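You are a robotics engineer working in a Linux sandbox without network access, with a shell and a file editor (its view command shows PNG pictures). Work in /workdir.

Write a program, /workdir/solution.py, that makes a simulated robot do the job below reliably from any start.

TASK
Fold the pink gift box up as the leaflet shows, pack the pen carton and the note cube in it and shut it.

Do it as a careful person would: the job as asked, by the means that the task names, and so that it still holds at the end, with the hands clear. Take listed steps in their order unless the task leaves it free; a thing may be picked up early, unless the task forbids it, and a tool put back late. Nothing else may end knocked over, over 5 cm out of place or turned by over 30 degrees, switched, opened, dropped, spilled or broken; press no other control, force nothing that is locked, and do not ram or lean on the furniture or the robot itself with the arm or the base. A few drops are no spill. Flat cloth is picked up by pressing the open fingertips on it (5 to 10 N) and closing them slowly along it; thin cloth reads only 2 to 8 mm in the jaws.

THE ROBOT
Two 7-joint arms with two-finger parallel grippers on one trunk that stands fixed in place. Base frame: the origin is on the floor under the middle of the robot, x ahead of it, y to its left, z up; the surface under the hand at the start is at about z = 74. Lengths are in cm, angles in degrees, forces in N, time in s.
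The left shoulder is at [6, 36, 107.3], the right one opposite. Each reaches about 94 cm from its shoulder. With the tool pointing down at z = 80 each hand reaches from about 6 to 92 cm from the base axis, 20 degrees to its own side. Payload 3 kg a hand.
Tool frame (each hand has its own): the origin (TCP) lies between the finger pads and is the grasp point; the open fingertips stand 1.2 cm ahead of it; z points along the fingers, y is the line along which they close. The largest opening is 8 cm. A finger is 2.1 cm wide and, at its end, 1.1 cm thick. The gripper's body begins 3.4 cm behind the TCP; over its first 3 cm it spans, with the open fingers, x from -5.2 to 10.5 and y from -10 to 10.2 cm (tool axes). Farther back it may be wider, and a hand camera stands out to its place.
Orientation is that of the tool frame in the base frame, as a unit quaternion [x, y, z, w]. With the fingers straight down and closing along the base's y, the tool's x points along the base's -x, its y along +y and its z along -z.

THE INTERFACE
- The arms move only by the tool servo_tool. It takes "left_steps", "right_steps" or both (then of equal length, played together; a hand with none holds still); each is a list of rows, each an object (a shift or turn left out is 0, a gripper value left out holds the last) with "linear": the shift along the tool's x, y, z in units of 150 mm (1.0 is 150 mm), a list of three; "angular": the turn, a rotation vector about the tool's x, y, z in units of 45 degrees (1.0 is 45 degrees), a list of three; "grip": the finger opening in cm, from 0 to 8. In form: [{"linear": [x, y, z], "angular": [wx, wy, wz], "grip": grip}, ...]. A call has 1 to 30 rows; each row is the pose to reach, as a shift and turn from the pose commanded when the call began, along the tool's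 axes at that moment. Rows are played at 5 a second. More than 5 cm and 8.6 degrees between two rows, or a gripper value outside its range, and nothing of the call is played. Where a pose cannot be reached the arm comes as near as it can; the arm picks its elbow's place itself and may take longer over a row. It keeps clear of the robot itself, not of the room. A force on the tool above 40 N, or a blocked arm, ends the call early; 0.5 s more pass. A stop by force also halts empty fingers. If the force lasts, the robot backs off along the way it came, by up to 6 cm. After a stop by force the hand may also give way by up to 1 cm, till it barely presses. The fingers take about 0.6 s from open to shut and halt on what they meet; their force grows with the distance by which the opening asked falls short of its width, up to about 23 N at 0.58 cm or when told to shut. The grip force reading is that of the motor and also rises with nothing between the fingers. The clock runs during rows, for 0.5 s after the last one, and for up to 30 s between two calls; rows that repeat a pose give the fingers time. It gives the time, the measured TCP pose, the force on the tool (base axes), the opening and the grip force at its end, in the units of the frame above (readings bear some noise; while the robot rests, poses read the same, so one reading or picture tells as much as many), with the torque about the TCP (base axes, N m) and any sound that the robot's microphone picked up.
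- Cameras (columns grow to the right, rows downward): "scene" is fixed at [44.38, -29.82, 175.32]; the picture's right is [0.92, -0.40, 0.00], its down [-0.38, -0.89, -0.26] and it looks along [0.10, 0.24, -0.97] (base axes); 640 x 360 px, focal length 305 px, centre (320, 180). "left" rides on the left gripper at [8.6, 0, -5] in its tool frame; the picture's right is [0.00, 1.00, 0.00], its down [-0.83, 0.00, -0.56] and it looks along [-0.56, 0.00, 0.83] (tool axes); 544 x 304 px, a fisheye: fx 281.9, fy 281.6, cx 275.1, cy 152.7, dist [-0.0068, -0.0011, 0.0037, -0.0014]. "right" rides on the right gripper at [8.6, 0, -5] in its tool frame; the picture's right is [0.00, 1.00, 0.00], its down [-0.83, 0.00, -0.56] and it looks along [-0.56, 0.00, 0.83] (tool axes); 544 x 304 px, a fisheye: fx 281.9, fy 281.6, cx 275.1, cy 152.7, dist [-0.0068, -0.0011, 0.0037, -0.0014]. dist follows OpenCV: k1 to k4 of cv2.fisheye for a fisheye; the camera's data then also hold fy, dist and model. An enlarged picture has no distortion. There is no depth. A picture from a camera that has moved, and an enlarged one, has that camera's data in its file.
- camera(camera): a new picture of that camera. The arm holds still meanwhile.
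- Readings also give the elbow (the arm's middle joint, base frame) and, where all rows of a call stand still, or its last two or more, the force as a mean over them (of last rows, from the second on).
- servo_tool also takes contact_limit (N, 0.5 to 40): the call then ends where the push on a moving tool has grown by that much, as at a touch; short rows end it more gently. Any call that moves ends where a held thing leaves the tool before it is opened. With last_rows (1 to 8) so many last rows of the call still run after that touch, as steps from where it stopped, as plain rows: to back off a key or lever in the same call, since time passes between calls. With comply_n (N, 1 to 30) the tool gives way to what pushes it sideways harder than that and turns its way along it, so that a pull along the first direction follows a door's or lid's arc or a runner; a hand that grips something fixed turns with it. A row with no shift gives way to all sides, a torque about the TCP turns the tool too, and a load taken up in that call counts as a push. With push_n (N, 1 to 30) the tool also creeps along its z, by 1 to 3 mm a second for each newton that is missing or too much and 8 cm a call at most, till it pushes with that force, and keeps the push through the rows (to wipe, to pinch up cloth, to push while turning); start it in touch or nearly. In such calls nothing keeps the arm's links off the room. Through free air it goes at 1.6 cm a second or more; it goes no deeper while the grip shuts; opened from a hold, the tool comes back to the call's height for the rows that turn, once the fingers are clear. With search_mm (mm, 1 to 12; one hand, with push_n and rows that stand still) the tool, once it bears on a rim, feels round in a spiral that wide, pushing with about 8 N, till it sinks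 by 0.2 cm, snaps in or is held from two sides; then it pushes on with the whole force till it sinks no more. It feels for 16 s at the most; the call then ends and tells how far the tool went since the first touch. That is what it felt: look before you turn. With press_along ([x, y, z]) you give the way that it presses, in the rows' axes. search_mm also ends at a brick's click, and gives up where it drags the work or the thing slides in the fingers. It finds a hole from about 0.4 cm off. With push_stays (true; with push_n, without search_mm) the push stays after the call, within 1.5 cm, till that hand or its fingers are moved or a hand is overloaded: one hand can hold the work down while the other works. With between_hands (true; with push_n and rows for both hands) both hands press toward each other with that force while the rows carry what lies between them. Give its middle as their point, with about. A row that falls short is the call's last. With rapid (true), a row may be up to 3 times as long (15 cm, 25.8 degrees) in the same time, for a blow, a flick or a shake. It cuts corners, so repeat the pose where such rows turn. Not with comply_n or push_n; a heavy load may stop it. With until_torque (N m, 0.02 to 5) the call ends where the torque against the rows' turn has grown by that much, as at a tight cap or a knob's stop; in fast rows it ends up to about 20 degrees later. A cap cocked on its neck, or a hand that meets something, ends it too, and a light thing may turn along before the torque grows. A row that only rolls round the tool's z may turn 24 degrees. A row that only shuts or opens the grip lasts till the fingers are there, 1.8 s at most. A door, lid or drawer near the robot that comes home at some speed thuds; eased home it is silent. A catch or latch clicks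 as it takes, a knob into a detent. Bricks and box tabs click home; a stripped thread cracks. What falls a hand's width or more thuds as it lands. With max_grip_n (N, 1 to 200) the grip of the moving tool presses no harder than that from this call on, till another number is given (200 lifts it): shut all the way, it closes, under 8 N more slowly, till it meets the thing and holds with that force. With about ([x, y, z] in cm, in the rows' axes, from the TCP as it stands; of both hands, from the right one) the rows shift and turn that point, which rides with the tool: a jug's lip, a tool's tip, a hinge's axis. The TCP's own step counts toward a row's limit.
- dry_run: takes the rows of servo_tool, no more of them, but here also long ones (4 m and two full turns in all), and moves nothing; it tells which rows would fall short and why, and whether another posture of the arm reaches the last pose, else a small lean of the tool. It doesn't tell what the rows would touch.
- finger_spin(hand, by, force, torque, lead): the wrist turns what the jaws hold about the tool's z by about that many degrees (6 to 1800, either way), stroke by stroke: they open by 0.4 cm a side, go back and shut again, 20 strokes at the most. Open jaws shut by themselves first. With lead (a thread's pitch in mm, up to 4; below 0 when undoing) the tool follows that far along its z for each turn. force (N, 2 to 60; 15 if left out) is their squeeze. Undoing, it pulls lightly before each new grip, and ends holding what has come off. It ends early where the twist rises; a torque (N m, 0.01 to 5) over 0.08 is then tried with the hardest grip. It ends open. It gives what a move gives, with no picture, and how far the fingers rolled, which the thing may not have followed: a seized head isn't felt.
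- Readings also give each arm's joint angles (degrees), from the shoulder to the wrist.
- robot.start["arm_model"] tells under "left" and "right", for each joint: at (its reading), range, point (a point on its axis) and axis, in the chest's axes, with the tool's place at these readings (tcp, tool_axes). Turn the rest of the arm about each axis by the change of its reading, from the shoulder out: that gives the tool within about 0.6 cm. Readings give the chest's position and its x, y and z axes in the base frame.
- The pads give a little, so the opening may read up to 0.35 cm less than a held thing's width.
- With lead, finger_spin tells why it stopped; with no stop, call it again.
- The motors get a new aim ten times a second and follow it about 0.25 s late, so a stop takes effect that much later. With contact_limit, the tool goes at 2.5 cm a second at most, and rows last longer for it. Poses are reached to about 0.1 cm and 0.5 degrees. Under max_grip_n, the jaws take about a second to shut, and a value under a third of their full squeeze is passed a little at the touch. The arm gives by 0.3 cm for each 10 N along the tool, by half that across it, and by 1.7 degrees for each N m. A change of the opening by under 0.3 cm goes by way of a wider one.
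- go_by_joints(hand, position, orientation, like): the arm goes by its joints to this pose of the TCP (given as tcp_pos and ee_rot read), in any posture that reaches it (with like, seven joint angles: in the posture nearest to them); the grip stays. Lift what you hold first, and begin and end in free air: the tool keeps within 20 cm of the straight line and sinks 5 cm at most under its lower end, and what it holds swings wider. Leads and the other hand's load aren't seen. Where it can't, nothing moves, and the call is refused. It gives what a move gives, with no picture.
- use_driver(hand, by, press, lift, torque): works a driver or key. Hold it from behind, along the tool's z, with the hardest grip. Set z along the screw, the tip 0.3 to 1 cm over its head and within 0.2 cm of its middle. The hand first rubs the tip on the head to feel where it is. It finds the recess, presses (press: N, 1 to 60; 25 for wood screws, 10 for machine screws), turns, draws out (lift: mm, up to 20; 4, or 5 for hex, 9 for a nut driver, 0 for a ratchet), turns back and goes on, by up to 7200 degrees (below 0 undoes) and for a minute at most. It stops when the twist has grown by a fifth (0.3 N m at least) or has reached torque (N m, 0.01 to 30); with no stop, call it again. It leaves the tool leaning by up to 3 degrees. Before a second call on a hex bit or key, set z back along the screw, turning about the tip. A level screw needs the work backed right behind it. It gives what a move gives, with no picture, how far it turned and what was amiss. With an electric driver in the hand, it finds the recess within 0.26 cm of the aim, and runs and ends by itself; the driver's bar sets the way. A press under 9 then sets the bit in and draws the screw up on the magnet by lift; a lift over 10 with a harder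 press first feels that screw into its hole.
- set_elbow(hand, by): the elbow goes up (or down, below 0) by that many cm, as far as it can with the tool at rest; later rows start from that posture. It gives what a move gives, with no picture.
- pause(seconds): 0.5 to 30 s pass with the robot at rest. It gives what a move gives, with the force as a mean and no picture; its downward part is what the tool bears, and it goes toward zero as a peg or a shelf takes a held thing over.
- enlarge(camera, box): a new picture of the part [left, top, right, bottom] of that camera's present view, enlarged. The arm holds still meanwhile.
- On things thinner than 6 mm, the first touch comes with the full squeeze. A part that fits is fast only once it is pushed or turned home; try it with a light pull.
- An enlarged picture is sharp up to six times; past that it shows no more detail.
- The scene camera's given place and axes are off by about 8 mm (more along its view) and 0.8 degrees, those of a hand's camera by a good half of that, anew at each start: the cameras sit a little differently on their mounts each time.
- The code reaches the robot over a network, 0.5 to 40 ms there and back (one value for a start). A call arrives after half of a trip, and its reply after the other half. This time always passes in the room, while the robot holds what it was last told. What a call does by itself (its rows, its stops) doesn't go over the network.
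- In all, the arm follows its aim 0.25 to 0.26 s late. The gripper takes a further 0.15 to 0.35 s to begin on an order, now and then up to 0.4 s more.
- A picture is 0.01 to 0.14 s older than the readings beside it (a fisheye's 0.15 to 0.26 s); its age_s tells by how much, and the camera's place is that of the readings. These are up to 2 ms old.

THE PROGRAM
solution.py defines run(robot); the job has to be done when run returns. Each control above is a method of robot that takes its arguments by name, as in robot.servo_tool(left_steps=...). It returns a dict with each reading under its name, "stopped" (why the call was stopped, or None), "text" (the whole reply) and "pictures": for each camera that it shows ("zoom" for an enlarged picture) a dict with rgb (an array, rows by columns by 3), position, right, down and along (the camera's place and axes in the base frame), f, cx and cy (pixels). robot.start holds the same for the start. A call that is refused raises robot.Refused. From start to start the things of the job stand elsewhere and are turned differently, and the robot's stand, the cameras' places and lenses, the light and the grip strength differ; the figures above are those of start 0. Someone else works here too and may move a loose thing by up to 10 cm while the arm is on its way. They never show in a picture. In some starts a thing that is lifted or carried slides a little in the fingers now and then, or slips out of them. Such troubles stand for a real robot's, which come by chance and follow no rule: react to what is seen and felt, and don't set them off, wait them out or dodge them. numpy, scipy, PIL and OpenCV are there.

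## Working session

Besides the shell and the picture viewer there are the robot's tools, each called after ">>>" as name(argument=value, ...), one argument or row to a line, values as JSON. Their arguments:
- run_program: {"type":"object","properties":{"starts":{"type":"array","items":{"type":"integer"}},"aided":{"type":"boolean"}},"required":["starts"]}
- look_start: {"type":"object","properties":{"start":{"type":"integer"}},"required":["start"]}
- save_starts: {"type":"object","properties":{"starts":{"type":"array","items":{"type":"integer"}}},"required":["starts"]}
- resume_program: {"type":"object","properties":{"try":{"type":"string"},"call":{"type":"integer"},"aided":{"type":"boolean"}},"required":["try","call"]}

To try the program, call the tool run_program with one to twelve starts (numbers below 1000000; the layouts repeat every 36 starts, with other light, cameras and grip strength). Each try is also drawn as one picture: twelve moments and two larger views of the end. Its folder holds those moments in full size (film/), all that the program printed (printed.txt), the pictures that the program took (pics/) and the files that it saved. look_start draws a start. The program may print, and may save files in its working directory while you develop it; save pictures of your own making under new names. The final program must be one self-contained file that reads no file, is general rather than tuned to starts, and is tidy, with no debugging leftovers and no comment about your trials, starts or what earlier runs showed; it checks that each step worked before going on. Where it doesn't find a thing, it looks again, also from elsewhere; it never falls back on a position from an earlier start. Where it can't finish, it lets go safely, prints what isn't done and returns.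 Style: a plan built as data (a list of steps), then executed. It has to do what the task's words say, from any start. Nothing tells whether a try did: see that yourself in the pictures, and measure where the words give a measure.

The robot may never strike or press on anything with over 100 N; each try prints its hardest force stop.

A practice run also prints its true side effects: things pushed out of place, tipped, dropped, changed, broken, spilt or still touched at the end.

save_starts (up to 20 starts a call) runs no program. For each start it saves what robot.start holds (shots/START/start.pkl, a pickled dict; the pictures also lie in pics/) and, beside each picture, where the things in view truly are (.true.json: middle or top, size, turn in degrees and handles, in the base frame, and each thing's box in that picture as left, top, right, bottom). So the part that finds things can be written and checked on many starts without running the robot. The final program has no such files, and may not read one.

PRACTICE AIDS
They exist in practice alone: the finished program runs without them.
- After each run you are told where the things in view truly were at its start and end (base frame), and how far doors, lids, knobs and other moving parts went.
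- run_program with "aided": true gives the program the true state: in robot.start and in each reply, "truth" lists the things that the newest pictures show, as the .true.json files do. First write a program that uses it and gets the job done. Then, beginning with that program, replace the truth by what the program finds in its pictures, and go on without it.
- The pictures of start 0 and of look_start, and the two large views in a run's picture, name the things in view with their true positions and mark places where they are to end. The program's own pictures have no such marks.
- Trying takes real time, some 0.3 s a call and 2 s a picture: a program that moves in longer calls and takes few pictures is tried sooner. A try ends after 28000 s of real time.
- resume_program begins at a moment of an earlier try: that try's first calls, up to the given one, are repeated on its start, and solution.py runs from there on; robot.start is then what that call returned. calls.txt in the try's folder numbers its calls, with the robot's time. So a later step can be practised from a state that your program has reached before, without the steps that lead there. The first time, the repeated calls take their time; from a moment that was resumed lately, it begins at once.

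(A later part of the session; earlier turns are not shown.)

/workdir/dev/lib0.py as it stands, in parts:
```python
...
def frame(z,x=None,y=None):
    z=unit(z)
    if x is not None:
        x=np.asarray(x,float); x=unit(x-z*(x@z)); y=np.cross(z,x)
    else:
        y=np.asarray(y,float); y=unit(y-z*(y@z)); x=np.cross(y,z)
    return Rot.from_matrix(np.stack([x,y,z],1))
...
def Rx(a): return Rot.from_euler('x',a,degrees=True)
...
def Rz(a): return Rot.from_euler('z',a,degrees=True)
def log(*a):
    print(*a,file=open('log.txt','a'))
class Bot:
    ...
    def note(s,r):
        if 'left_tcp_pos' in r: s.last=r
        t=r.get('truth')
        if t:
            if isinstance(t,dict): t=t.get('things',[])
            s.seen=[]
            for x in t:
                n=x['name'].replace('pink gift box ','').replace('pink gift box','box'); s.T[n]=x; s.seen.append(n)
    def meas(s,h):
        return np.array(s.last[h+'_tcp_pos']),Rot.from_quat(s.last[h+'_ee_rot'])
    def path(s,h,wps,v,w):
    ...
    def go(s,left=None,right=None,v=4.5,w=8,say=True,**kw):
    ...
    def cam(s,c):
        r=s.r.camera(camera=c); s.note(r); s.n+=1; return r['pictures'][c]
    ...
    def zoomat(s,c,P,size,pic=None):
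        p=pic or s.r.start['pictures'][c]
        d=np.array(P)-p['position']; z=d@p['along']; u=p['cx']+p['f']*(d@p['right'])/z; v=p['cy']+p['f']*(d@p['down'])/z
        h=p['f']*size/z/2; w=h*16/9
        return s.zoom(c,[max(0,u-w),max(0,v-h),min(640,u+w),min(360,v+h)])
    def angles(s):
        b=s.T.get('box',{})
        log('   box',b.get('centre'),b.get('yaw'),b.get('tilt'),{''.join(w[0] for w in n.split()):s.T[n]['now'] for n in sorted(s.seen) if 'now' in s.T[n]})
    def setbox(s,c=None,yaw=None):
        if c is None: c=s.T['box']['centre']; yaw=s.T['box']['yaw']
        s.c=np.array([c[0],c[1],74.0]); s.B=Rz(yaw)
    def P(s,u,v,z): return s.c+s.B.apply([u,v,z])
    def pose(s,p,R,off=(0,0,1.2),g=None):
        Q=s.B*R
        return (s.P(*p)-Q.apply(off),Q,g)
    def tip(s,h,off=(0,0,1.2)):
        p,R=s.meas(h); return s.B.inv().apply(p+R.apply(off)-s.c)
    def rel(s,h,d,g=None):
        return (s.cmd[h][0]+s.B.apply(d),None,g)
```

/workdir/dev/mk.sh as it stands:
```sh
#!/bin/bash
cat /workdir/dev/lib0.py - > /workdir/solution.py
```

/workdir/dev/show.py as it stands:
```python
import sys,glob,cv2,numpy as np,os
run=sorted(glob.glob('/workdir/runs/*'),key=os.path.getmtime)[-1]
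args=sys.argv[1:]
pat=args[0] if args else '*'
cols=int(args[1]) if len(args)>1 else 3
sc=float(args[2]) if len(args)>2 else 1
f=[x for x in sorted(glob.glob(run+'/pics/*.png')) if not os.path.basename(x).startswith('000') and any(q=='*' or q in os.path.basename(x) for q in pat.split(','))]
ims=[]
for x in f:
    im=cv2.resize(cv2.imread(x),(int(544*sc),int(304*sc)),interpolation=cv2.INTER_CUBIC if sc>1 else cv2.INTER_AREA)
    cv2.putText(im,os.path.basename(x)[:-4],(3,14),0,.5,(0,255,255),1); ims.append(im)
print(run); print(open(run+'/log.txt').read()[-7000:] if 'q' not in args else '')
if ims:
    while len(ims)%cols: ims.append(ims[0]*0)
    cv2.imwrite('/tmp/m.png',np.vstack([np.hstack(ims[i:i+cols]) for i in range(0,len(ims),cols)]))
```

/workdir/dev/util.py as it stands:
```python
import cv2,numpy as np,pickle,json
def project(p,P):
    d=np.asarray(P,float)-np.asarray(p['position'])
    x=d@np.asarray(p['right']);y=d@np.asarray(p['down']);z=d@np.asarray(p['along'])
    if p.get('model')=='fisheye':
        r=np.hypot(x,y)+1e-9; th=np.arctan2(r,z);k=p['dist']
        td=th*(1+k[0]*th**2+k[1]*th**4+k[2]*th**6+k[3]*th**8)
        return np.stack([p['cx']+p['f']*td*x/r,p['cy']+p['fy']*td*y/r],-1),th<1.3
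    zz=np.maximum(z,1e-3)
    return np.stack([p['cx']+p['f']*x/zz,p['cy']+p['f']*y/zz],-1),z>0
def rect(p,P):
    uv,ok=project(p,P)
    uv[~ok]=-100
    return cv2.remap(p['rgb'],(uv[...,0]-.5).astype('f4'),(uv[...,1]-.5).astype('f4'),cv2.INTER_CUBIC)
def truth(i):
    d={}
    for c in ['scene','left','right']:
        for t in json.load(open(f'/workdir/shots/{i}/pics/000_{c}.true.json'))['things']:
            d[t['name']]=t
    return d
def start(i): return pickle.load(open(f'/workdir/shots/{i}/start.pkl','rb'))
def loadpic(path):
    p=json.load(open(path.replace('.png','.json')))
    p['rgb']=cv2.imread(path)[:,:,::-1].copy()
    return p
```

```bash
cd /workdir; python3 dev/show.py '*' 3 1.0 | sed "s/'[a-z]*': -\?0.0,\? \?//g"
```

```text
/workdir/runs/007_start8
#1 l tip=[-11.95  -0.04   1.6 ] e=0.12 F=[-0.1 -0.5 -0.2] g=5.99 r tip=[  4.09 -13.95   8.01] e=0.11 F=[ 0.2 -1.1 -0.2] g=0.0
#2 l tip=[-11.92   0.06   0.74] e=0.00 F=[-0.1  0.2  0.2] g=5.99 TOUCH
#3 l tip=[-11.85  -1.81   0.7 ] e=0.00 F=[-1.3  0.9  8.5] g=5.96
   box [43.2, 6.2, 74.1] -92.0 0 {'lwt': 0.4, }
#5 r tip=[  4.11 -10.02  -2.55] e=0.12 F=[-0.3 -0.3 -0.3] g=0.0
#6 r tip=[  4.06 -10.21   1.46] e=0.11 F=[ 0.2 -1.8 -1.3] g=0.0
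   box [43.3, 6.4, 76.7] -91.0 14 {'bw': 2.0, 'fw': 6.0, 'lbe': 10.9, 'lfe': 10.5, 'llw': 3.5, 'low': 11.9, 'lwt': 2.1, }
#8 r tip=[  4.11 -10.16  -0.82] e=0.12 F=[ 1.1 -1.5 -2.4] g=0.0
   box [43.3, 6.2, 75.0] -91.0 5 {'bw': 0.6, 'fw': 4.6, 'lbe': 4.6, 'lfe': 4.4, 'llw': 2.1, 'low': 5.0, 'lwt': 1.4, }
#9 r tip=[ 4.09 -8.88  3.29] e=0.13 F=[ 1.4 -2.9 -0.7] g=0.0
   box [44.5, 6.8, 78.3] -87.0 21 {'bw': 2.0, 'fw': 7.6, 'lbe': 13.0, 'lfe': 12.2, 'liw': 0.7, 'llw': 3.4, 'low': 14.5, 'lwt': 5.7, }
#11 r tip=[  4.13 -10.21  -0.89] e=0.14 F=[ 0.8 -0.2  0.1] g=0.0
   box [44.3, 6.1, 74.2] -88.0 0 {'fw': 2.6, 'lbe': 1.4, 'lfe': 1.4, 'liw': 0.7, 'llw': 1.4, 'low': 0.3, 'lwt': 1.4, 'row': -0.6, }
#12 r tip=[ 4.28 -6.95  4.37] e=0.29 F=[ 5.8 -4.5 -0.6] g=0.0
   box [46.9, 7.1, 78.1] -78.0 20 {'bw': 2.5, 'fw': 8.3, 'lbe': 13.7, 'lfe': 12.1, 'liw': 0.7, 'llw': 4.2, 'low': 15.2, 'lwt': 4.3, 'row': -0.6, }
#14 r tip=[  4.07 -10.18   0.62] e=0.14 F=[ 0.9 -0.7  0.2] g=0.0
   box [46.5, 6.3, 74.2] -80.0 0 {'fw': 0.5, 'lbe': 0.9, 'lfe': 0.7, 'liw': 0.7, 'llw': 1.0, 'lwt': 0.9, 'l': 0.2, 'rfe': -0.2, 'row': -0.2, 'rwt': 0.2}
#15 r tip=[ 4.15 -5.4   4.55] e=0.15 F=[-1.3 -0.3 -0.1] g=0.0
   box [46.5, 6.3, 74.2] -80.0 0 {'fw': 0.5, 'lbe': 0.9, 'lfe': 0.7, 'liw': 0.7, 'llw': 1.0, 'lwt': 0.9, 'rfe': -0.2, 'riw': 0.2, 'row': -0.2, 'rwt': 0.2}
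#17 r tip=[ 4.09 -9.84  2.03] e=0.15 F=[-0.6  0.1 -0.5] g=0.0
   box [46.5, 6.3, 74.2] -80.0 0 {'fw': 0.5, 'lbe': 0.9, 'lfe': 0.7, 'liw': 0.7, 'llw': 1.0, 'lwt': 0.9, 'l': 0.2, 'rfe': -0.2, 'row': -0.2, 'rwt': 0.2}
#18 r tip=[ 4.06 -3.87  4.04] e=0.08 F=[-1.   0.1 -0.6] g=0.0
   box [46.5, 6.3, 74.2] -80.0 0 {'fw': 0.5, 'lbe': 0.9, 'lfe': 0.7, 'liw': 0.7, 'llw': 1.0, 'lwt': 0.9, 'rfe': -0.2, 'riw': 0.2, 'row': -0.2, 'rwt': 0.2}
#20 r tip=[ 4.04 -8.87  3.41] e=0.07 F=[ 0.6 -0.4 -0.8] g=0.0
   box [46.5, 6.3, 74.2] -80.0 0 {'fw': 0.5, 'lbe': 0.9, 'lfe': 0.7, 'liw': 0.7, 'llw': 1.0, 'lwt': 0.9, 'l': 0.1, 'rfe': -0.2, 'row': -0.2, 'rwt': 0.2}
#21 r tip=[ 4.13 -2.68  3.17] e=0.13 F=[-0.8  0.2 -0.3] g=0.0
   box [46.5, 6.3, 74.2] -80.0 0 {'fw': 0.5, 'lbe': 0.9, 'lfe': 0.7, 'liw': 0.7, 'llw': 1.0, 'lwt': 0.9, 'rfe': -0.2, 'riw': 0.2, 'row': -0.2, 'rwt': 0.2}
#23 r tip=[ 4.08 -7.55  4.28] e=0.14 F=[-0.8 -0.3 -0.1] g=0.0
   box [46.5, 6.3, 74.2] -80.0 0 {'fw': 0.5, 'lbe': 0.9, 'lfe': 0.7, 'liw': 0.7, 'llw': 1.0, 'lwt': 0.9, 'rfe': -0.2, 'riw': 0.2, 'row': -0.2, 'rwt': 0.2}
   box [46.5, 6.3, 74.2] -80.0 0 {'fw': 0.4, 'lbe': 0.9, 'lfe': 0.7, 'liw': 0.6, 'llw': 1.0, 'lwt': 0.9, 'rfe': -0.2, 'riw': 0.2, 'row': -0.2, 'rwt': 0.2}
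```

View /tmp/m.png

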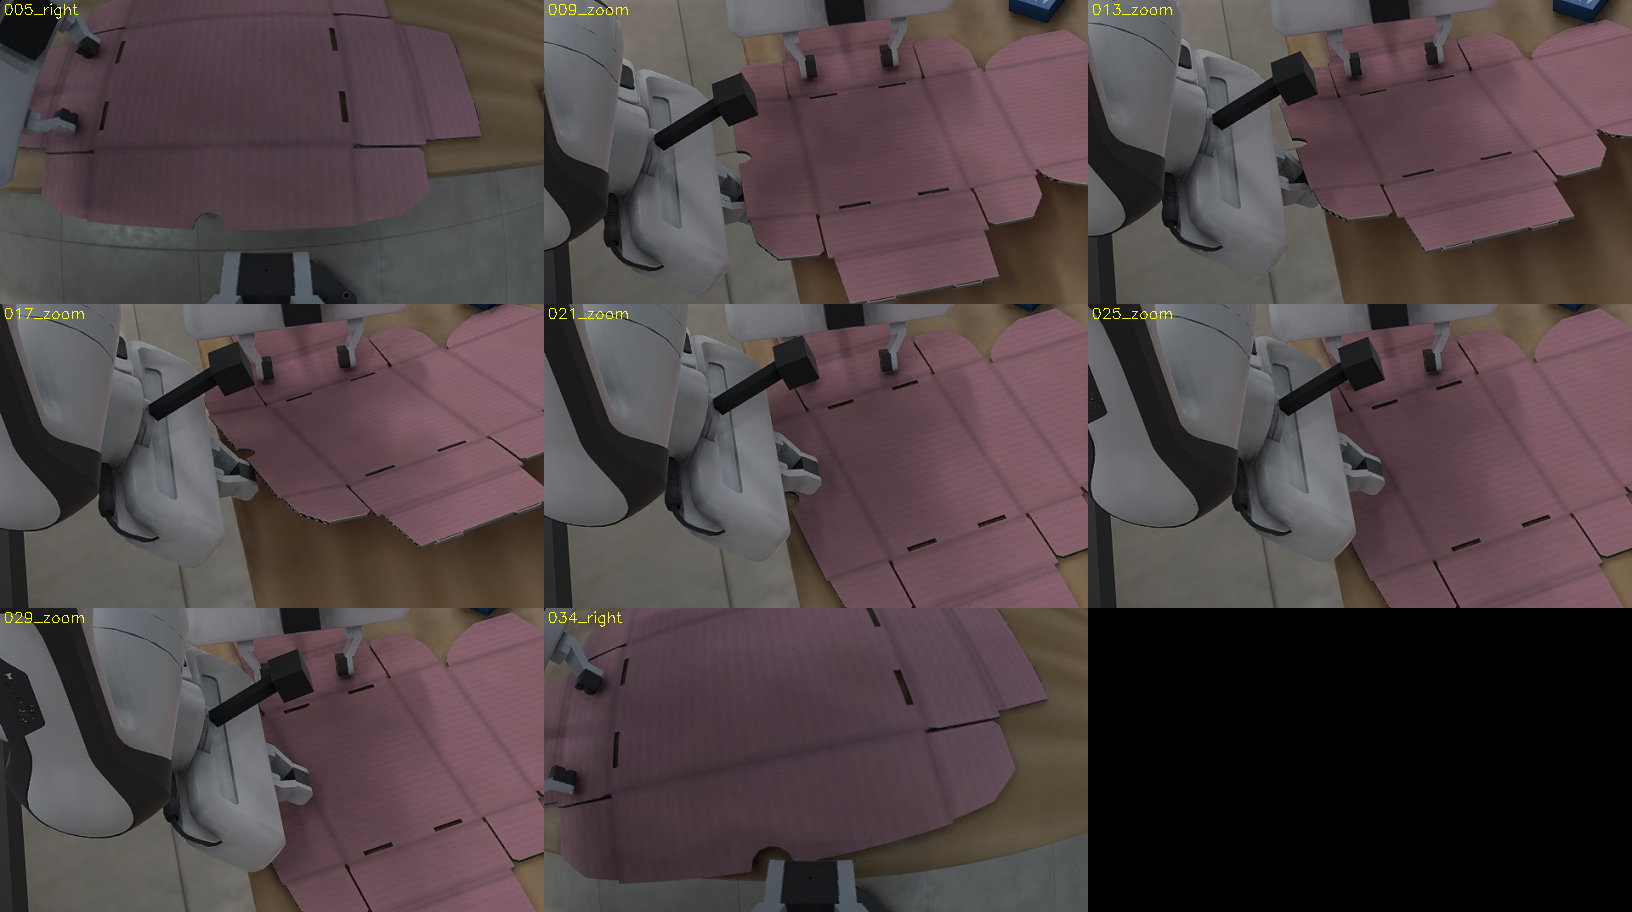

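```bash
cd /workdir; sed -i "s/for n in sorted(s.seen) if 'now' in s.T\[n\]/for n in sorted(s.seen) if abs(s.T[n].get('now',0))>1/" dev/lib0.py; dev/mk.sh <<'E'
def run(robot):
    b=Bot(robot); b.setbox()
    RL=Rx(-20)*frame([0,0,-1],x=[0,1,0]); RR=frame([0,1,-.8],x=[0,1,1])
    b.go(left=[b.pose((-10,2,20),frame([0,0,-1],x=[-1,0,0])),b.pose((-2,2,10),RL,g=7),b.pose((-2,2,1.5),RL)],right=[b.pose((14,-16,20),frame([0,0,-1],x=[1,0,0]),g=0),b.pose((4,-16,8),RR,g=0)])
    r=b.go(left=[b.pose((-2,2,-1),RL)],v=.5,contact_limit=3)
    r=b.go(left=[(None,)]*3+[b.rel('left',(0,-2,0))]*2,v=.5,push_n=15,push_stays=True)
    b.cam('right'); b.angles(); b.setbox()
    def arc(a,r=4.0,d=1.0):
        a=np.radians(a); return b.pose((3,-5.9-r*np.cos(a)-d*np.sin(a),.15+r*np.sin(a)-d*np.cos(a)),RR)
    b.go(right=[b.pose((3,-13.5,-2.5),RR),b.pose((3,-10,-2.5),RR)],v=2)
    prev=0
    for top in (15,30,60,90,110,130):
        b.go(right=[arc(a) for a in range(max(0,prev-50),top+1,5)]+[arc(top)]*8); b.angles()
        if top>50: b.zoomat('scene',b.P(0,-5,3),25)
        b.go(right=[arc(a) for a in range(top,max(-10,top-80)-1,-5)]+[(None,)]*5); b.angles()
        prev=top
    robot.pause(seconds=10);b.cam('right'); b.angles()
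E
```

```text
(no output)
```

>>> run_program(
  starts=[8],
  aided=true,
)

```text
start 8: the program ran to its end; ended at 75 s after 23 calls; force stops 0; side effects: desk set is still touched; desk set front is still touched; picture: runs/008_start8/film.png
truly, at the start (base frame, cm): pink gift box middle [44.5, 6.1, 74.1], turned -93.0 degrees; pen carton middle [66.5, 27.7, 74.8], turned -132.0 degrees; pink gift box inside top [44.9, 6.1, 74.3], turned -93.0 degrees; note cube middle [40.2, -30.6, 75.2], turned 105.0 degrees; pink gift box right back ear middle [52.4, -6.4, 74.1], turned to 0.0 degrees (shut 90.0, open 0.0); pink gift box right inner wall middle [43.6, -12.6, 74.1], turned to 0.0 degrees (shut 90.0, open 0.0); pink gift box right lid wing middle [61.3, -5.5, 74.1], turned to 0.0 degrees (shut 90.0, open 0.0); pink gift box right wall top middle [43.7, -9.6, 74.1], turned to 0.0 degrees (shut 90.0, open 0.0); pink gift box right outer wall middle [43.9, -6.5, 74.1], turned to -0.0 degrees (shut 90.0, open 0.0); pink gift box left inner wall middle [45.5, 24.8, 74.1], turned to 0.0 degrees (shut 90.0, open 0.0); pink gift box left back ear middle [53.6, 17.8, 74.1], turned to 0.0 degrees (shut 90.0, open 0.0); pink gift box left wall top middle [45.3, 21.8, 74.1], turned to 0.0 degrees (shut 90.0, open 0.0); pink gift box back wall middle [53.2, 5.7, 74.1], turned to -0.0 degrees (shut 90.0, open 0.0); pink gift box left lid wing middle [62.3, 15.9, 74.1], turned to 0.0 degrees (shut 90.0, open 0.0); pink gift box left outer wall middle [45.2, 18.7, 74.1], turned to -0.0 degrees (shut 90.0, open 0.0); pink gift box lid middle [61.7, 5.3, 74.1], turned to -0.0 degrees (shut 90.0, open 0.0)
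truly, at the end (base frame, cm): pink gift box middle [43.7, 6.0, 74.5], turned -90.0 degrees; pen carton middle [66.5, 27.7, 74.8], turned -132.0 degrees; pink gift box inside top [44.1, 6.0, 74.6], turned -90.0 degrees; note cube middle [40.2, -30.6, 75.2], turned 105.0 degrees; pink gift box front wall middle [35.6, 6.0, 76.5], turned to 34.4 degrees (shut 90.0, open 0.0); pink gift box back wall middle [52.3, 6.1, 74.3], turned to 6.6 degrees (shut 90.0, open 0.0); pink gift box right front ear middle [35.8, -6.1, 76.4], turned to 0.0 degrees (shut 90.0, open 0.0); pink gift box left outer wall middle [43.6, 18.6, 74.5], turned to 1.3 degrees (shut 90.0, open 0.0); pink gift box left back ear middle [52.1, 18.2, 74.3], turned to 0.1 degrees (shut 90.0, open 0.0); pink gift box left wall top middle [43.6, 21.7, 74.6], turned to -0.0 degrees (shut 90.0, open 0.0); pink gift box left front ear middle [35.6, 18.1, 76.4], turned to 0.0 degrees (shut 90.0, open 0.0); pink gift box right outer wall middle [43.8, -6.6, 74.5], turned to 1.1 degrees (shut 90.0, open 0.0); pink gift box lid middle [60.8, 6.1, 74.8], turned to 0.1 degrees (shut 90.0, open 0.0); pink gift box right back ear middle [52.3, -6.0, 74.3], turned to 0.0 degrees (shut 90.0, open 0.0); pink gift box left inner wall middle [43.6, 24.7, 74.7], turned to -0.0 degrees (shut 90.0, open 0.0); pink gift box right wall top middle [43.8, -9.7, 74.6], turned to -0.0 degrees (shut 90.0, open 0.0)
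truly, parts that move: pink gift box right back ear turns from 90 (shut) to 0 (open) degrees: 0 at the start, 0 to 0 on the way, 0 at the end; pink gift box right inner wall turns from 90 (shut) to 0 (open) degrees: 0 at the start, 0 to 0 on the way, 0 at the end; pink gift box right lid wing turns from 90 (shut) to 0 (open) degrees: 0 at the start, 0 to 0 on the way, 0 at the end; pink gift box right wall top turns from 90 (shut) to 0 (open) degrees: 0 at the start, 0 to 0 on the way, -0 at the end; pink gift box right outer wall turns from 90 (shut) to 0 (open) degrees: -0 at the start, -0 to 1.9 on the way, 1.1 at the end; pink gift box left inner wall turns from 90 (shut) to 0 (open) degrees: 0 at the start, 0 to 0 on the way, -0 at the end; pink gift box left back ear turns from 90 (shut) to 0 (open) degrees: 0 at the start, 0 to 0.1 on the way, 0.1 at the end; pink gift box left wall top turns from 90 (shut) to 0 (open) degrees: 0 at the start, 0 to 0 on the way, -0 at the end
```

```bash
cd /workdir; python3 dev/show.py '*' 3 1.0
```

```text
/workdir/runs/008_start8
#1 l tip=[-2.11  1.96  1.62] e=0.17 F=[ 0.1 -0.5  0.2] g=6.99 r tip=[  4.09 -16.     7.98] e=0.09 F=[ 0.3 -0.6 -0.1] g=0.0
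#2 l tip=[-2.04  1.96  0.66] e=0.00 F=[ 0.7 -1.   1. ] g=6.99 TOUCH
#3 l tip=[-2.01  0.19  0.62] e=0.00 F=[-0.9  3.9 11. ] g=6.99
   box [43.1, 6.1, 74.1] -92.0 0 {}
#5 r tip=[  3.   -10.06  -2.51] e=0.06 F=[ 0.   0.  -0.4] g=0.0
#6 r tip=[  3.05 -10.04   0.14] e=0.09 F=[ 0.5 -0.5 -3.4] g=0.0
   box [43.2, 6.1, 74.6] -92.0 4 {'bw': 4.1, 'fw': 13.0}
#7 r tip=[ 2.99 -9.87 -1.6 ] e=0.22 F=[ 0.3 -4.3 -1.9] g=0.0
   box [43.2, 6.1, 74.2] -92.0 0 {'fw': 9.8}
#8 r tip=[ 3.06 -9.95  1.15] e=0.17 F=[ 1.2 -1.3 -3.2] g=0.0
   box [43.2, 6.1, 74.8] -92.0 7 {'bw': 6.8, 'fw': 14.4}
#9 r tip=[ 3.01 -9.85 -1.6 ] e=0.20 F=[ 0.6 -4.5 -1.8] g=0.0
   box [43.2, 6.1, 74.1] -92.0 0 {'fw': 9.8}
#10 r tip=[ 3.03 -9.    3.03] e=0.25 F=[ 0.4 -4.3 -2.4] g=0.0
   box [43.3, 6.0, 75.0] -92.0 8 {'bw': 8.4, 'fw': 31.5, 'low': 1.3}
#12 r tip=[ 3.   -9.67 -1.63] e=0.10 F=[0.1 0.  0.1] g=0.0
   box [43.2, 6.1, 74.1] -92.0 0 {'fw': 13.8}
#13 r tip=[ 3.01 -7.19  4.08] e=0.29 F=[ 0.  -5.8 -3.9] g=0.0
   box [43.5, 6.0, 75.9] -92.0 17 {'bw': 17.0, 'fw': 30.3, 'low': 2.0, 'row': 1.5}
#15 r tip=[  3.04 -10.12  -0.14] e=0.12 F=[ 0.4 -1.6 -0.7] g=0.0
   box [43.2, 6.1, 74.1] -92.0 0 {'bw': 3.5, 'fw': 21.4}
#16 r tip=[ 3.02 -6.13  4.18] e=0.65 F=[  0.9 -12.   -3. ] g=0.0
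   box [43.9, 5.9, 76.1] -91.0 20 {'bw': 19.5, 'fw': 32.6, 'low': 2.0, 'row': 1.7}
#18 r tip=[ 3.06 -9.85  1.31] e=0.07 F=[-0.  -1.6 -2. ] g=0.0
   box [43.2, 6.1, 74.3] -92.0 2 {'bw': 5.9, 'fw': 29.3, 'low': 1.2, 'row': 1.1}
#19 r tip=[ 3.02 -5.07  3.87] e=0.97 F=[  0.9 -19.4  -0.4] g=0.0
   box [44.6, 6.0, 76.1] -89.0 19 {'bw': 19.3, 'fw': 37.6, 'low': 2.2, 'row': 1.9}
#21 r tip=[ 3.   -9.27  2.41] e=0.17 F=[-0.7 -0.9 -3.5] g=0.0
   box [43.7, 6.0, 74.5] -90.0 3 {'bw': 6.6, 'fw': 34.3, 'low': 1.3, 'row': 1.1}
   box [43.7, 6.0, 74.5] -90.0 3 {'bw': 6.6, 'fw': 34.4, 'low': 1.3, 'row': 1.1}
```

View /tmp/m.png

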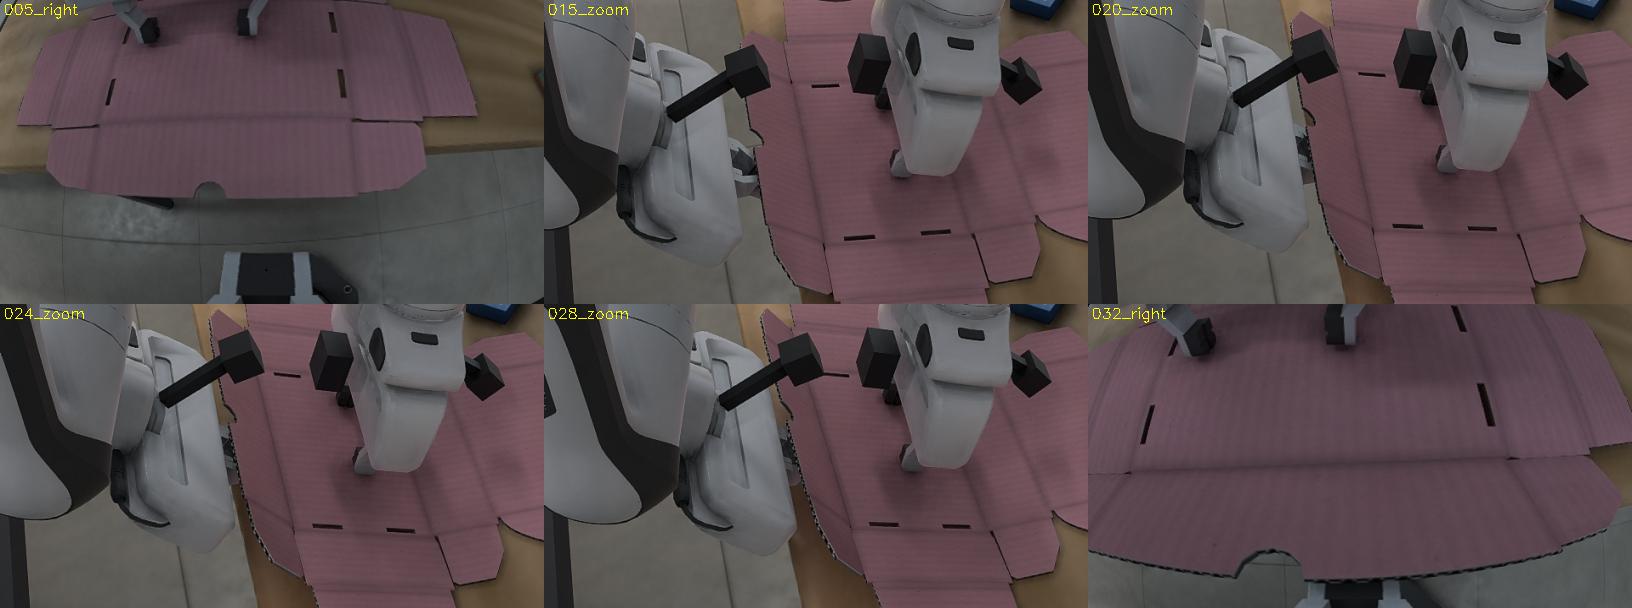

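```bash
cd /workdir
cat > /tmp/a.py <<'E'
import sys; sys.path.insert(0,'/workdir/dev')
from util import *
p=loadpic('/workdir/runs/008_start8/pics/005_right.png')
X=np.arange(28,45,.05)
for y in (-12,-16,-20,24):
    P=np.stack([X,X*0+y,X*0+74],-1)[None]
    im=rect(p,P)[0].astype(float); s=(im[:,0]-im[:,2])/(im.sum(1)+1)
    print(y,[(round(x,1),*im[i].astype(int).tolist()) for i,x in enumerate(X) if i%10==0 and 33<x<38])
E
python3 /tmp/a.py | sed 's/np.float64//g'
```

```text
-12 [((33.0), 74, 77, 76), ((33.5), 74, 76, 75), ((34.0), 63, 55, 42), ((34.5), 86, 77, 59), ((35.0), 94, 83, 65), ((35.5), 94, 81, 64), ((36.0), 88, 76, 58), ((36.5), 74, 63, 48), ((37.0), 74, 60, 65), ((37.5), 105, 80, 92)]
-16 [((33.0), 78, 81, 80), ((33.5), 77, 79, 77), ((34.0), 59, 52, 42), ((34.5), 81, 70, 54), ((35.0), 93, 82, 65), ((35.5), 90, 80, 62), ((36.0), 85, 73, 57), ((36.5), 81, 68, 52), ((37.0), 78, 65, 49), ((37.5), 71, 61, 46)]
-20 [((33.0), 74, 76, 75), ((33.5), 73, 75, 74), ((34.0), 56, 51, 41), ((34.5), 76, 66, 51), ((35.0), 89, 79, 63), ((35.5), 86, 76, 59), ((36.0), 81, 70, 53), ((36.5), 77, 66, 49), ((37.0), 78, 66, 49), ((37.5), 77, 66, 49)]
24 [((33.0), 59, 60, 60), ((33.5), 60, 61, 58), ((34.0), 71, 64, 54), ((34.5), 88, 76, 60), ((35.0), 92, 81, 65), ((35.5), 91, 82, 66), ((36.0), 97, 86, 69), ((36.5), 101, 90, 74), ((37.0), 104, 94, 78), ((37.5), 100, 91, 76)]
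```

```bash
cd /workdir; cat > dev/ik.py <<'E'
import numpy as np,pickle
from scipy.spatial.transform import Rotation as Rot
from scipy.optimize import least_squares
S=pickle.load(open('/workdir/shots/0/start.pkl','rb'))
M=S['arm_model']; CH=np.array([0,0,107.3])
def rod(a,t):
    K=np.array([[0,-a[2],a[1]],[a[2],0,-a[0]],[-a[1],a[0],0]]); return np.eye(3)+np.sin(t)*K+(1-np.cos(t))*K@K
def fk(h,q):
    m=M[h]; R=np.eye(3); t=np.zeros(3); pts=[]; ax=[]
    for i in range(7):
        a=np.array(m['axis'][i]); a=a/np.linalg.norm(a); p=np.array(m['point'][i])
        pts.append(R@p+t+CH); ax.append(R@a)
        r=rod(a,np.radians(q[i]-m['at'][i])); t=R@(p-r@p)+t; R=R@r
    return R@np.array(m['tcp'])+t+CH,R@np.array(m['tool_axes']).T,np.array(pts),np.array(ax)
def step(h,q,p,R,n=30,null=.3):
    rg=np.array(M[h]['range'],float); mid=rg.mean(1); half=(rg[:,1]-rg[:,0])/2; q=np.array(q,float)
    for k in range(n):
        P,Q,pts,ax=fk(h,q)
        e=np.r_[(p-P)/30,Rot.from_matrix(R@Q.T).as_rotvec()]
        J=np.vstack([np.cross(ax,P-pts).T/30,ax.T]); Jp=J.T@np.linalg.inv(J@J.T+1e-3*np.eye(6))
        x=(q-mid)/half; g=-x**7*null
        dq=Jp@e+(np.eye(7)-np.linalg.pinv(J)@J)@g
        q=np.clip(q+np.degrees(np.clip(dq,-.2,.2)),rg[:,0]+2,rg[:,1]-2)
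    P,Q,pts,ax=fk(h,q)
    return q,np.linalg.norm(P-p),np.degrees(Rot.from_matrix(R@Q.T).magnitude()),pts
def follow(h,poses,q=None):
    q=M[h]['at'] if q is None else q; out=[]
    for p,R in poses:
        P,Q,_,_=fk(h,q); rv=Rot.from_matrix(Q.T@R.as_matrix()).as_rotvec()
        for k in range(1,9): q,e,a,pts=step(h,q,P+(p-P)*k/8,Q@Rot.from_rotvec(rv*k/8).as_matrix(),4 if k<8 else 15)
        out.append((q,e,a,pts))
    return out
E
cat > /tmp/a.py <<'E'
import sys; sys.path.insert(0,'/workdir/dev')
from ik import *
from lib0 import *
B=Rz(-90)
def show(name,Rs,p):
  for c in ([34,10],[42,0],[50,-8],[50,20]):
    poses=[(np.array([*c,74])+B.apply(p)-(B*R).apply([0,0,1.2]),B*R) for R in Rs]
    q,e,a,pts=follow('right',poses)[-1]
    print(name,c,q.round(0),round(e,1),round(a,1),'elbow',pts[3].round(0),'wrist',pts[4].round(0))
D=frame([0,0,-1],x=[0,-1,0])
for pit in (35,50):
    c,s=np.cos(np.radians(pit)),np.sin(np.radians(pit))
    show(f'side{pit}',[D,frame([-c,0,-s],x=[0,0,1])],[11,17,1.5])
    show(f'side{pit}b',[D,frame([-c,0,-s],x=[0,0,1])],[11,4,11])
    show(f'diag{pit}',[D,frame([0,0,-1],x=[1,0,0]),frame([0,0,-1],x=[0,1,0]),frame([-c*.7,c*.7,-s],x=[0,0,1])],[11,14,1.5])
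    show(f'front{pit}',[D,frame([0,0,-1],x=[1,0,0]),frame([0,c,-s],x=[0,0,1])],[4,-10,-2])
    show(f'frontD{pit}',[D,frame([0,c,-s],x=[0,0,-1])],[4,-10,-2])
E
python3 /tmp/a.py
```

```text
side35 [34, 10] [-25.  59.  55. 124.  70.  10.  28.] 0.0 0.0 elbow [ 36. -42. 120.] wrist [ 47. -14.  94.]
side35 [42, 0] [-20.  48.  36. 117.  64.  33.  36.] 0.0 0.0 elbow [ 34. -41. 124.] wrist [ 54. -25.  94.]
side35 [50, -8] [-17.  50.  23. 103.  56.  47.  42.] 0.0 0.0 elbow [ 35. -41. 122.] wrist [ 61. -33.  93.]
side35 [50, 20] [ 6. 63. 31. 84. 57. 29. 58.] 0.0 0.0 elbow [ 37. -28. 115.] wrist [60. -6. 92.]
side35b [34, 10] [ -6.  15.  43. 147. 109.  36.  21.] 0.0 0.0 elbow [ 20. -32. 136.] wrist [ 35. -14. 104.]
side35b [42, 0] [ -5.  14.  23. 144.  88.  46.  28.] 0.0 0.0 elbow [ 21. -34. 136.] wrist [ 42. -24. 104.]
side35b [50, -8] [-11.  21.  15. 133.  72.  53.  34.] 0.0 0.0 elbow [ 25. -37. 134.] wrist [ 49. -33. 104.]
side35b [50, 20] [ -3.  42.  45. 115.  77.  20.  45.] 0.0 0.0 elbow [ 32. -32. 127.] wrist [ 48.  -5. 103.]
diag35 [34, 10] [ -39.   73.   59.  133. -162.   38.  -78.] 1.2 11.3 elbow [ 35. -50. 112.] wrist [ 42. -19.  90.]
diag35 [42, 0] [ -61.   92.   61.  125. -162.   24. -116.] 0.0 0.3 elbow [ 28. -60. 102.] wrist [ 47. -31.  85.]
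diag35 [50, -8] [ -61.   90.   59.  112. -145.   10. -133.] 0.0 0.0 elbow [ 27. -60. 103.] wrist [ 53. -39.  83.]
diag35 [50, 20] [ -15.   80.   56.   91. -157.   20.  -88.] 0.0 0.0 elbow [ 39. -38. 108.] wrist [ 58. -10.  88.]
front35 [34, 10] [ 79.  36.   4. 133. -91.  56. -13.] 0.0 0.0 elbow [ 10. -11. 128.] wrist [11.  4. 92.]
front35 [42, 0] [  67.   32.    1.  145. -111.   54.   -4.] 0.0 0.0 elbow [ 15. -14. 130.] wrist [19. -5. 92.]
front35 [50, -8] [  59.   32.   -9.  148. -130.   51.    3.] 0.0 0.0 elbow [ 19. -17. 130.] wrist [ 27. -12.  92.]
front35 [50, 20] [ 67.  47.  -1. 109. -95.  49. -29.] 0.0 0.0 elbow [ 17.  -9. 123.] wrist [26. 12. 91.]
frontD35 [34, 10] [157.  77. -51. 140.  31.  12.  91.] 0.0 0.0 elbow [-21. -18. 109.] wrist [ 6. -3. 85.]
frontD35 [42, 0] [139.  74. -38. 147.  59. -13.  61.] 0.0 0.0 elbow [-15. -11. 110.] wrist [ 12. -12.  81.]
frontD35 [50, -8] [116.  74. -38. 154.  30. -31.  77.] 2.2 5.6 elbow [ -3.  -5. 110.] wrist [ 21. -21.  83.]
frontD35 [50, 20] [127.  84. -56. 116.  22.   9.  84.] 0.0 0.0 elbow [ -8.  -6. 106.] wrist [22.  7. 84.]
side50 [34, 10] [ -9.  46.  45. 125.  65.   7.  47.] 0.0 0.0 elbow [ 33. -35. 125.] wrist [ 45. -10.  96.]
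side50 [42, 0] [ -8.  41.  28. 119.  58.  25.  49.] 0.0 0.0 elbow [ 33. -36. 126.] wrist [ 52. -21.  96.]
side50 [50, -8] [ -7.  45.  16. 106.  50.  38.  52.] 0.0 0.0 elbow [ 34. -37. 124.] wrist [ 60. -29.  96.]
side50 [50, 20] [21. 58. 15. 84. 51. 30. 74.] 0.0 0.0 elbow [ 34. -23. 118.] wrist [59. -3. 94.]
side50b [34, 10] [  7.  11.  38. 145.  98.  21.  39.] 0.0 0.0 elbow [ 18. -29. 137.] wrist [ 32. -10. 106.]
side50b [42, 0] [  4.  11.  21. 145.  79.  33.  43.] 0.0 0.0 elbow [ 19. -32. 137.] wrist [ 40. -20. 106.]
side50b [50, -8] [ -2.  16.  13. 135.  64.  41.  46.] 0.0 0.0 elbow [ 23. -35. 135.] wrist [ 48. -28. 106.]
side50b [50, 20] [ 18.  33.  24. 115.  63.  21.  69.] 0.0 0.0 elbow [ 27. -25. 130.] wrist [ 46.  -3. 104.]
diag50 [34, 10] [ -27.   58.   54.  128. -147.   28.  -82.] 0.0 0.0 elbow [ 35. -43. 120.] wrist [ 45. -16.  93.]
diag50 [42, 0] [ -45.   67.   55.  123. -140.   20. -109.] 0.0 0.0 elbow [ 33. -53. 115.] wrist [ 50. -28.  91.]
diag50 [50, -8] [ -44.   64.   46.  111. -124.    5. -127.] 0.0 0.0 elbow [ 33. -53. 116.] wrist [ 56. -37.  89.]
diag50 [50, 20] [  15.   59.   17.   85. -112.   -2.  -93.] 0.0 0.0 elbow [ 35. -25. 117.] wrist [60. -7. 92.]
front50 [34, 10] [ 69.  32.   6. 135. -91.  41. -20.] 0.0 0.0 elbow [ 14. -13. 130.] wrist [16.  3. 94.]
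front50 [42, 0] [  55.   28.    3.  144. -113.   38.  -12.] 0.0 0.0 elbow [ 18. -18. 131.] wrist [25. -6. 94.]
front50 [50, -8] [  40.   28.    0.  145. -133.   35.   -8.] 0.0 0.0 elbow [ 23. -22. 131.] wrist [ 33. -13.  94.]
front50 [50, 20] [ 56.  45.   6. 109. -87.  38. -42.] 0.0 0.0 elbow [ 21. -12. 124.] wrist [31. 10. 93.]
frontD50 [34, 10] [142.  61. -47. 142.  33.   4.  76.] 0.0 0.0 elbow [-14. -13. 118.] wrist [ 8. -3. 87.]
frontD50 [42, 0] [119.  54. -36. 152.  35. -20.  62.] 0.0 0.0 elbow [ -4.  -8. 120.] wrist [ 15. -12.  86.]
frontD50 [50, -8] [ 97.  56. -37. 156.  15. -31.  64.] 2.4 6.2 elbow [  7.  -6. 119.] wrist [ 23. -20.  86.]
frontD50 [50, 20] [113.  66. -47. 117.  14.   7.  76.] 0.0 0.0 elbow [ -1.  -5. 115.] wrist [24.  7. 87.]
```

```bash
cd /workdir; cat >> dev/lib0.py <<'E'
    def jump(s,h,pose,like=None):
        kw={'like':[float(x) for x in like]} if like is not None else {}
        r=s.r.go_by_joints(hand=h,position=[float(x) for x in pose[0]],orientation=[float(x) for x in pose[1].as_quat()],**kw)
        s.note(r); s.n+=1; s.cmd[h]=s.meas(h); log(f'#{s.n} jump',h,r[h+'_joint angles'],r['stopped'] or '')
    def press(s,h,p,R,g,depth=.35):
        s.go(**{h:[s.pose((p[0],p[1],p[2]+4),R,g=g),s.pose((p[0],p[1],p[2]+1.2),R)]},say=False)
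        s.go(**{h:[s.pose((p[0],p[1],p[2]-1),R)]},v=.4,contact_limit=3,say=False)
        s.go(**{h:[s.rel(h,(0,0,-depth))]*3})
    def J(s,h): log('   J',h,s.last[h+'_joint angles'])
def cs(a): return np.cos(np.radians(a)),np.sin(np.radians(a))
D=frame([0,0,-1],x=[0,-1,0])
def side(sg,pit):
    c,s=cs(pit); return frame([-sg*c,0,-s],x=[0,0,1])
def front(pit):
    c,s=cs(pit); return frame([0,c,-s],x=[0,0,1])
E
dev/mk.sh <<'E'
def run(robot):
    b=Bot(robot); b.setbox()
    b.press('left',(0,2,.3),D,8)
    b.setbox([37.9,6,0],-90)
    b.go(left=[b.pose((0,2,b.tip('left')[2]-.35),D)],v=1,w=3)
    b.go(left=[b.rel('left',(0,0,5))])
    b.cam('right'); b.angles(); b.setbox()
    RL=Rx(20)*D; RR=side(1,35)
    b.go(right=[b.pose((20,18,15),RR,g=0),b.pose((16,18,4),RR),b.pose((16,18,1.2),RR)]); b.J('right')
    b.go(left=[b.pose((0,-9,3),D),b.pose((0,-9,.6),D)]);b.J('left')
    b.go(left=[b.pose((0,-9,-1.5),D)]*2,v=.3)
    b.cam('right'); b.angles()
    b.go(right=[b.pose((11.3,18,1.2),RR)],v=1)
    b.go(left=[b.pose((0,-9,1),D)],v=.4)
    b.press('left',(1,0,.6),RL,8,.5); b.J('left'); b.cam('right'); b.angles()
    def arc(a):
        c,s=cs(a); return b.pose((11.3,5.9+12.1*c,1.2+11*s),RR)
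    prev=0
    for top in (30,60,90,105):
        b.go(right=[arc(a) for a in range(prev,top+1,5)]+[arc(top)]*4); b.angles(); prev=top
        b.zoomat('scene',b.P(0,8,5),40); b.angles()
    b.go(right=[arc(a) for a in range(105,50,-5)]+[(None,)]*4); b.zoomat('scene',b.P(0,8,5),40); b.angles()
    b.note(robot.pause(seconds=10)); b.angles()
E
```

```text
(no output)
```

>>> run_program(
  starts=[8],
  aided=true,
)

```text
start 8: the program ran to its end; ended at 46 s after 27 calls; force stops 2, the hardest at 49 N; side effects: desk set is still touched; picture: runs/009_start8/film.png
truly, at the start (base frame, cm): pink gift box middle [44.5, 6.1, 74.1], turned -93.0 degrees; pen carton middle [66.5, 27.7, 74.8], turned -132.0 degrees; pink gift box inside top [44.9, 6.1, 74.3], turned -93.0 degrees; note cube middle [40.2, -30.6, 75.2], turned 105.0 degrees; pink gift box right back ear middle [52.4, -6.4, 74.1], turned to 0.0 degrees (shut 90.0, open 0.0); pink gift box right inner wall middle [43.6, -12.6, 74.1], turned to 0.0 degrees (shut 90.0, open 0.0); pink gift box right lid wing middle [61.3, -5.5, 74.1], turned to 0.0 degrees (shut 90.0, open 0.0); pink gift box right wall top middle [43.7, -9.6, 74.1], turned to 0.0 degrees (shut 90.0, open 0.0); pink gift box right outer wall middle [43.9, -6.5, 74.1], turned to -0.0 degrees (shut 90.0, open 0.0); pink gift box left inner wall middle [45.5, 24.8, 74.1], turned to 0.0 degrees (shut 90.0, open 0.0); pink gift box left back ear middle [53.6, 17.8, 74.1], turned to 0.0 degrees (shut 90.0, open 0.0); pink gift box left wall top middle [45.3, 21.8, 74.1], turned to 0.0 degrees (shut 90.0, open 0.0); pink gift box back wall middle [53.2, 5.7, 74.1], turned to -0.0 degrees (shut 90.0, open 0.0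); pink gift box left lid wing middle [62.3, 15.9, 74.1], turned to 0.0 degrees (shut 90.0, open 0.0); pink gift box left outer wall middle [45.2, 18.7, 74.1], turned to -0.0 degrees (shut 90.0, open 0.0); pink gift box lid middle [61.7, 5.3, 74.1], turned to -0.0 degrees (shut 90.0, open 0.0)
truly, at the end (base frame, cm): pink gift box middle [43.9, 5.9, 74.1], turned -93.0 degrees; pen carton middle [66.5, 27.7, 74.8], turned -132.0 degrees; pink gift box inside top [44.3, 5.9, 74.3], turned -93.0 degrees; note cube middle [40.2, -30.6, 75.2], turned 105.0 degrees; pink gift box front wall middle [35.3, 6.3, 74.2], turned to 0.0 degrees (shut 90.0, open 0.0); pink gift box back wall middle [52.6, 5.5, 74.1], turned to 0.0 degrees (shut 90.0, open 0.0); pink gift box right back ear middle [51.9, -6.6, 74.2], turned to 0.0 degrees (shut 90.0, open 0.0); pink gift box right outer wall middle [43.4, -6.7, 74.2], turned to 0.0 degrees (shut 90.0, open 0.0); pink gift box right lid wing middle [60.7, -5.6, 74.2], turned to 0.1 degrees (shut 90.0, open 0.0); pink gift box left outer wall middle [44.5, 18.5, 74.1], turned to 0.0 degrees (shut 90.0, open 0.0); pink gift box right front ear middle [34.9, -5.8, 74.2], turned to 0.2 degrees (shut 90.0, open 0.0); pink gift box right wall top middle [43.2, -9.8, 74.2], turned to -0.0 degrees (shut 90.0, open 0.0); pink gift box left front ear middle [36.0, 18.4, 74.2], turned to 1.3 degrees (shut 90.0, open 0.0); pink gift box left back ear middle [53.0, 17.6, 74.2], turned to 0.1 degrees (shut 90.0, open 0.0); pink gift box left wall top middle [44.6, 21.6, 74.2], turned to 0.0 degrees (shut 90.0, open 0.0); pink gift box lid middle [61.1, 5.1, 74.1], turned to -0.0 degrees (shut 90.0, open 0.0)
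truly, parts that move: pink gift box right back ear turns from 90 (shut) to 0 (open) degrees: 0 at the start, 0 to 0 on the way, 0 at the end; pink gift box right inner wall turns from 90 (shut) to 0 (open) degrees: 0 at the start, 0 to 0 on the way, -0 at the end; pink gift box right lid wing turns from 90 (shut) to 0 (open) degrees: 0 at the start, 0 to 0.1 on the way, 0.1 at the end; pink gift box right wall top turns from 90 (shut) to 0 (open) degrees: 0 at the start, 0 to 0 on the way, -0 at the end; pink gift box right outer wall turns from 90 (shut) to 0 (open) degrees: -0 at the start, -0 to -0 on the way, 0 at the end; pink gift box left inner wall turns from 90 (shut) to 0 (open) degrees: 0 at the start, 0 to 0 on the way, 0 at the end; pink gift box left back ear turns from 90 (shut) to 0 (open) degrees: 0 at the start, 0 to 0.1 on the way, 0.1 at the end; pink gift box left wall top turns from 90 (shut) to 0 (open) degrees: 0 at the start, 0 to 0 on the way, 0 at the end
```

```bash
cd /workdir; python3 dev/show.py '*' 3 1.0
```

```text
/workdir/runs/009_start8
#2 l tip=[0.09 1.94 0.3 ] e=0.00 F=[0.4 0.2 0.4] g=7.97 TOUCH
#3 l tip=[0.1  1.94 0.29] e=0.34 F=[-1.5 -2.8 10.1] g=7.97
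#4 l tip=[0.08 7.46 0.32] e=0.00 F=[ 0.   0.5 -0.2] g=7.95 stops so far: 1, the hardest at 40 N stopped in row 3 (left hand): the force on the tool passed its limit at 40 N (the readings are from after the 
#5 l tip=[0.08 7.43 5.38] e=0.07 F=[-0.2  0.4  0.2] g=7.95 stops so far: 1, the hardest at 40 N
   box [43.9, 6.0, 74.2] -93.0 0 {}
#7 r tip=[15.85 17.96  1.39] e=0.25 F=[ 0.  -0.2 -0.3] g=0.01 stops so far: 1, the hardest at 40 N
   J right [7.0, 42.2, 7.0, 112.9, 84.0, 48.1, 31.7]
#8 l tip=[-0.05 -8.94  0.59] e=0.08 F=[ 0.1  0.2 -0.3] g=7.95 stops so far: 1, the hardest at 40 N
   J left [35.4, 22.3, 6.2, 150.2, -18.5, 7.8, 56.7]
#9 l tip=[ 0.07 -8.93  0.32] e=0.00 F=[0.3 0.1 0.9] g=7.95 stops so far: 2, the hardest at 49 N stopped in row 7 (left hand): the force on the tool passed its limit at 49 N (the readings are from after the 
   box [43.9, 6.0, 74.2] -93.0 0 {'lfe': 1.3}
#11 r tip=[11.18 17.82  1.42] e=0.31 F=[ 0.4  0.1 -0.2] g=0.01 stops so far: 2, the hardest at 49 N
#12 l tip=[-0.11 -9.08  0.9 ] e=0.18 F=[-0.7 -0.4  0.5] g=7.95 stops so far: 2, the hardest at 49 N
#14 l tip=[ 0.95 -0.02  0.7 ] e=0.00 F=[-0.   0.4  0.8] g=7.95 stops so far: 2, the hardest at 49 N TOUCH
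#15 l tip=[ 0.98 -0.01  0.65] e=0.45 F=[-3.  -2.4 13.4] g=7.95 stops so far: 2, the hardest at 49 N
   J left [73.9, 34.6, -34.9, 142.9, -33.7, -9.2, 77.5]
   box [43.9, 5.9, 74.1] -93.0 0 {'lfe': 1.3}
#17 r tip=[11.1  16.16  7.  ] e=0.42 F=[-1.   0.5  0. ] g=0.01 stops so far: 2, the hardest at 49 N
   box [43.9, 5.9, 74.1] -93.0 0 {'lfe': 1.3}
   box [43.9, 5.9, 74.1] -93.0 0 {'lfe': 1.3}
#19 r tip=[11.19 11.77 10.97] e=0.32 F=[ 0.7  0.3 -0.5] g=0.01 stops so far: 2, the hardest at 49 N
   box [43.9, 5.9, 74.1] -93.0 0 {'lfe': 1.3}
   box [43.9, 5.9, 74.1] -93.0 0 {'lfe': 1.3}
#21 r tip=[11.14  5.75 12.42] e=0.31 F=[ 0.2 -0.3  0.9] g=0.01 stops so far: 2, the hardest at 49 N
   box [43.9, 5.9, 74.1] -93.0 0 {'lfe': 1.3}
   box [43.9, 5.9, 74.1] -93.0 0 {'lfe': 1.3}
#23 r tip=[11.26  2.73 12.14] e=0.32 F=[0.7 0.1 0.1] g=0.01 stops so far: 2, the hardest at 49 N
   box [43.9, 5.9, 74.1] -93.0 0 {'lfe': 1.3}
   box [43.9, 5.9, 74.1] -93.0 0 {'lfe': 1.3}
#25 r tip=[11.16 12.6  10.39] e=0.33 F=[-1.  -0.6  0.2] g=0.01 stops so far: 2, the hardest at 49 N
   box [43.9, 5.9, 74.1] -93.0 0 {'lfe': 1.3}
   box [43.9, 5.9, 74.1] -93.0 0 {'lfe': 1.3}
```

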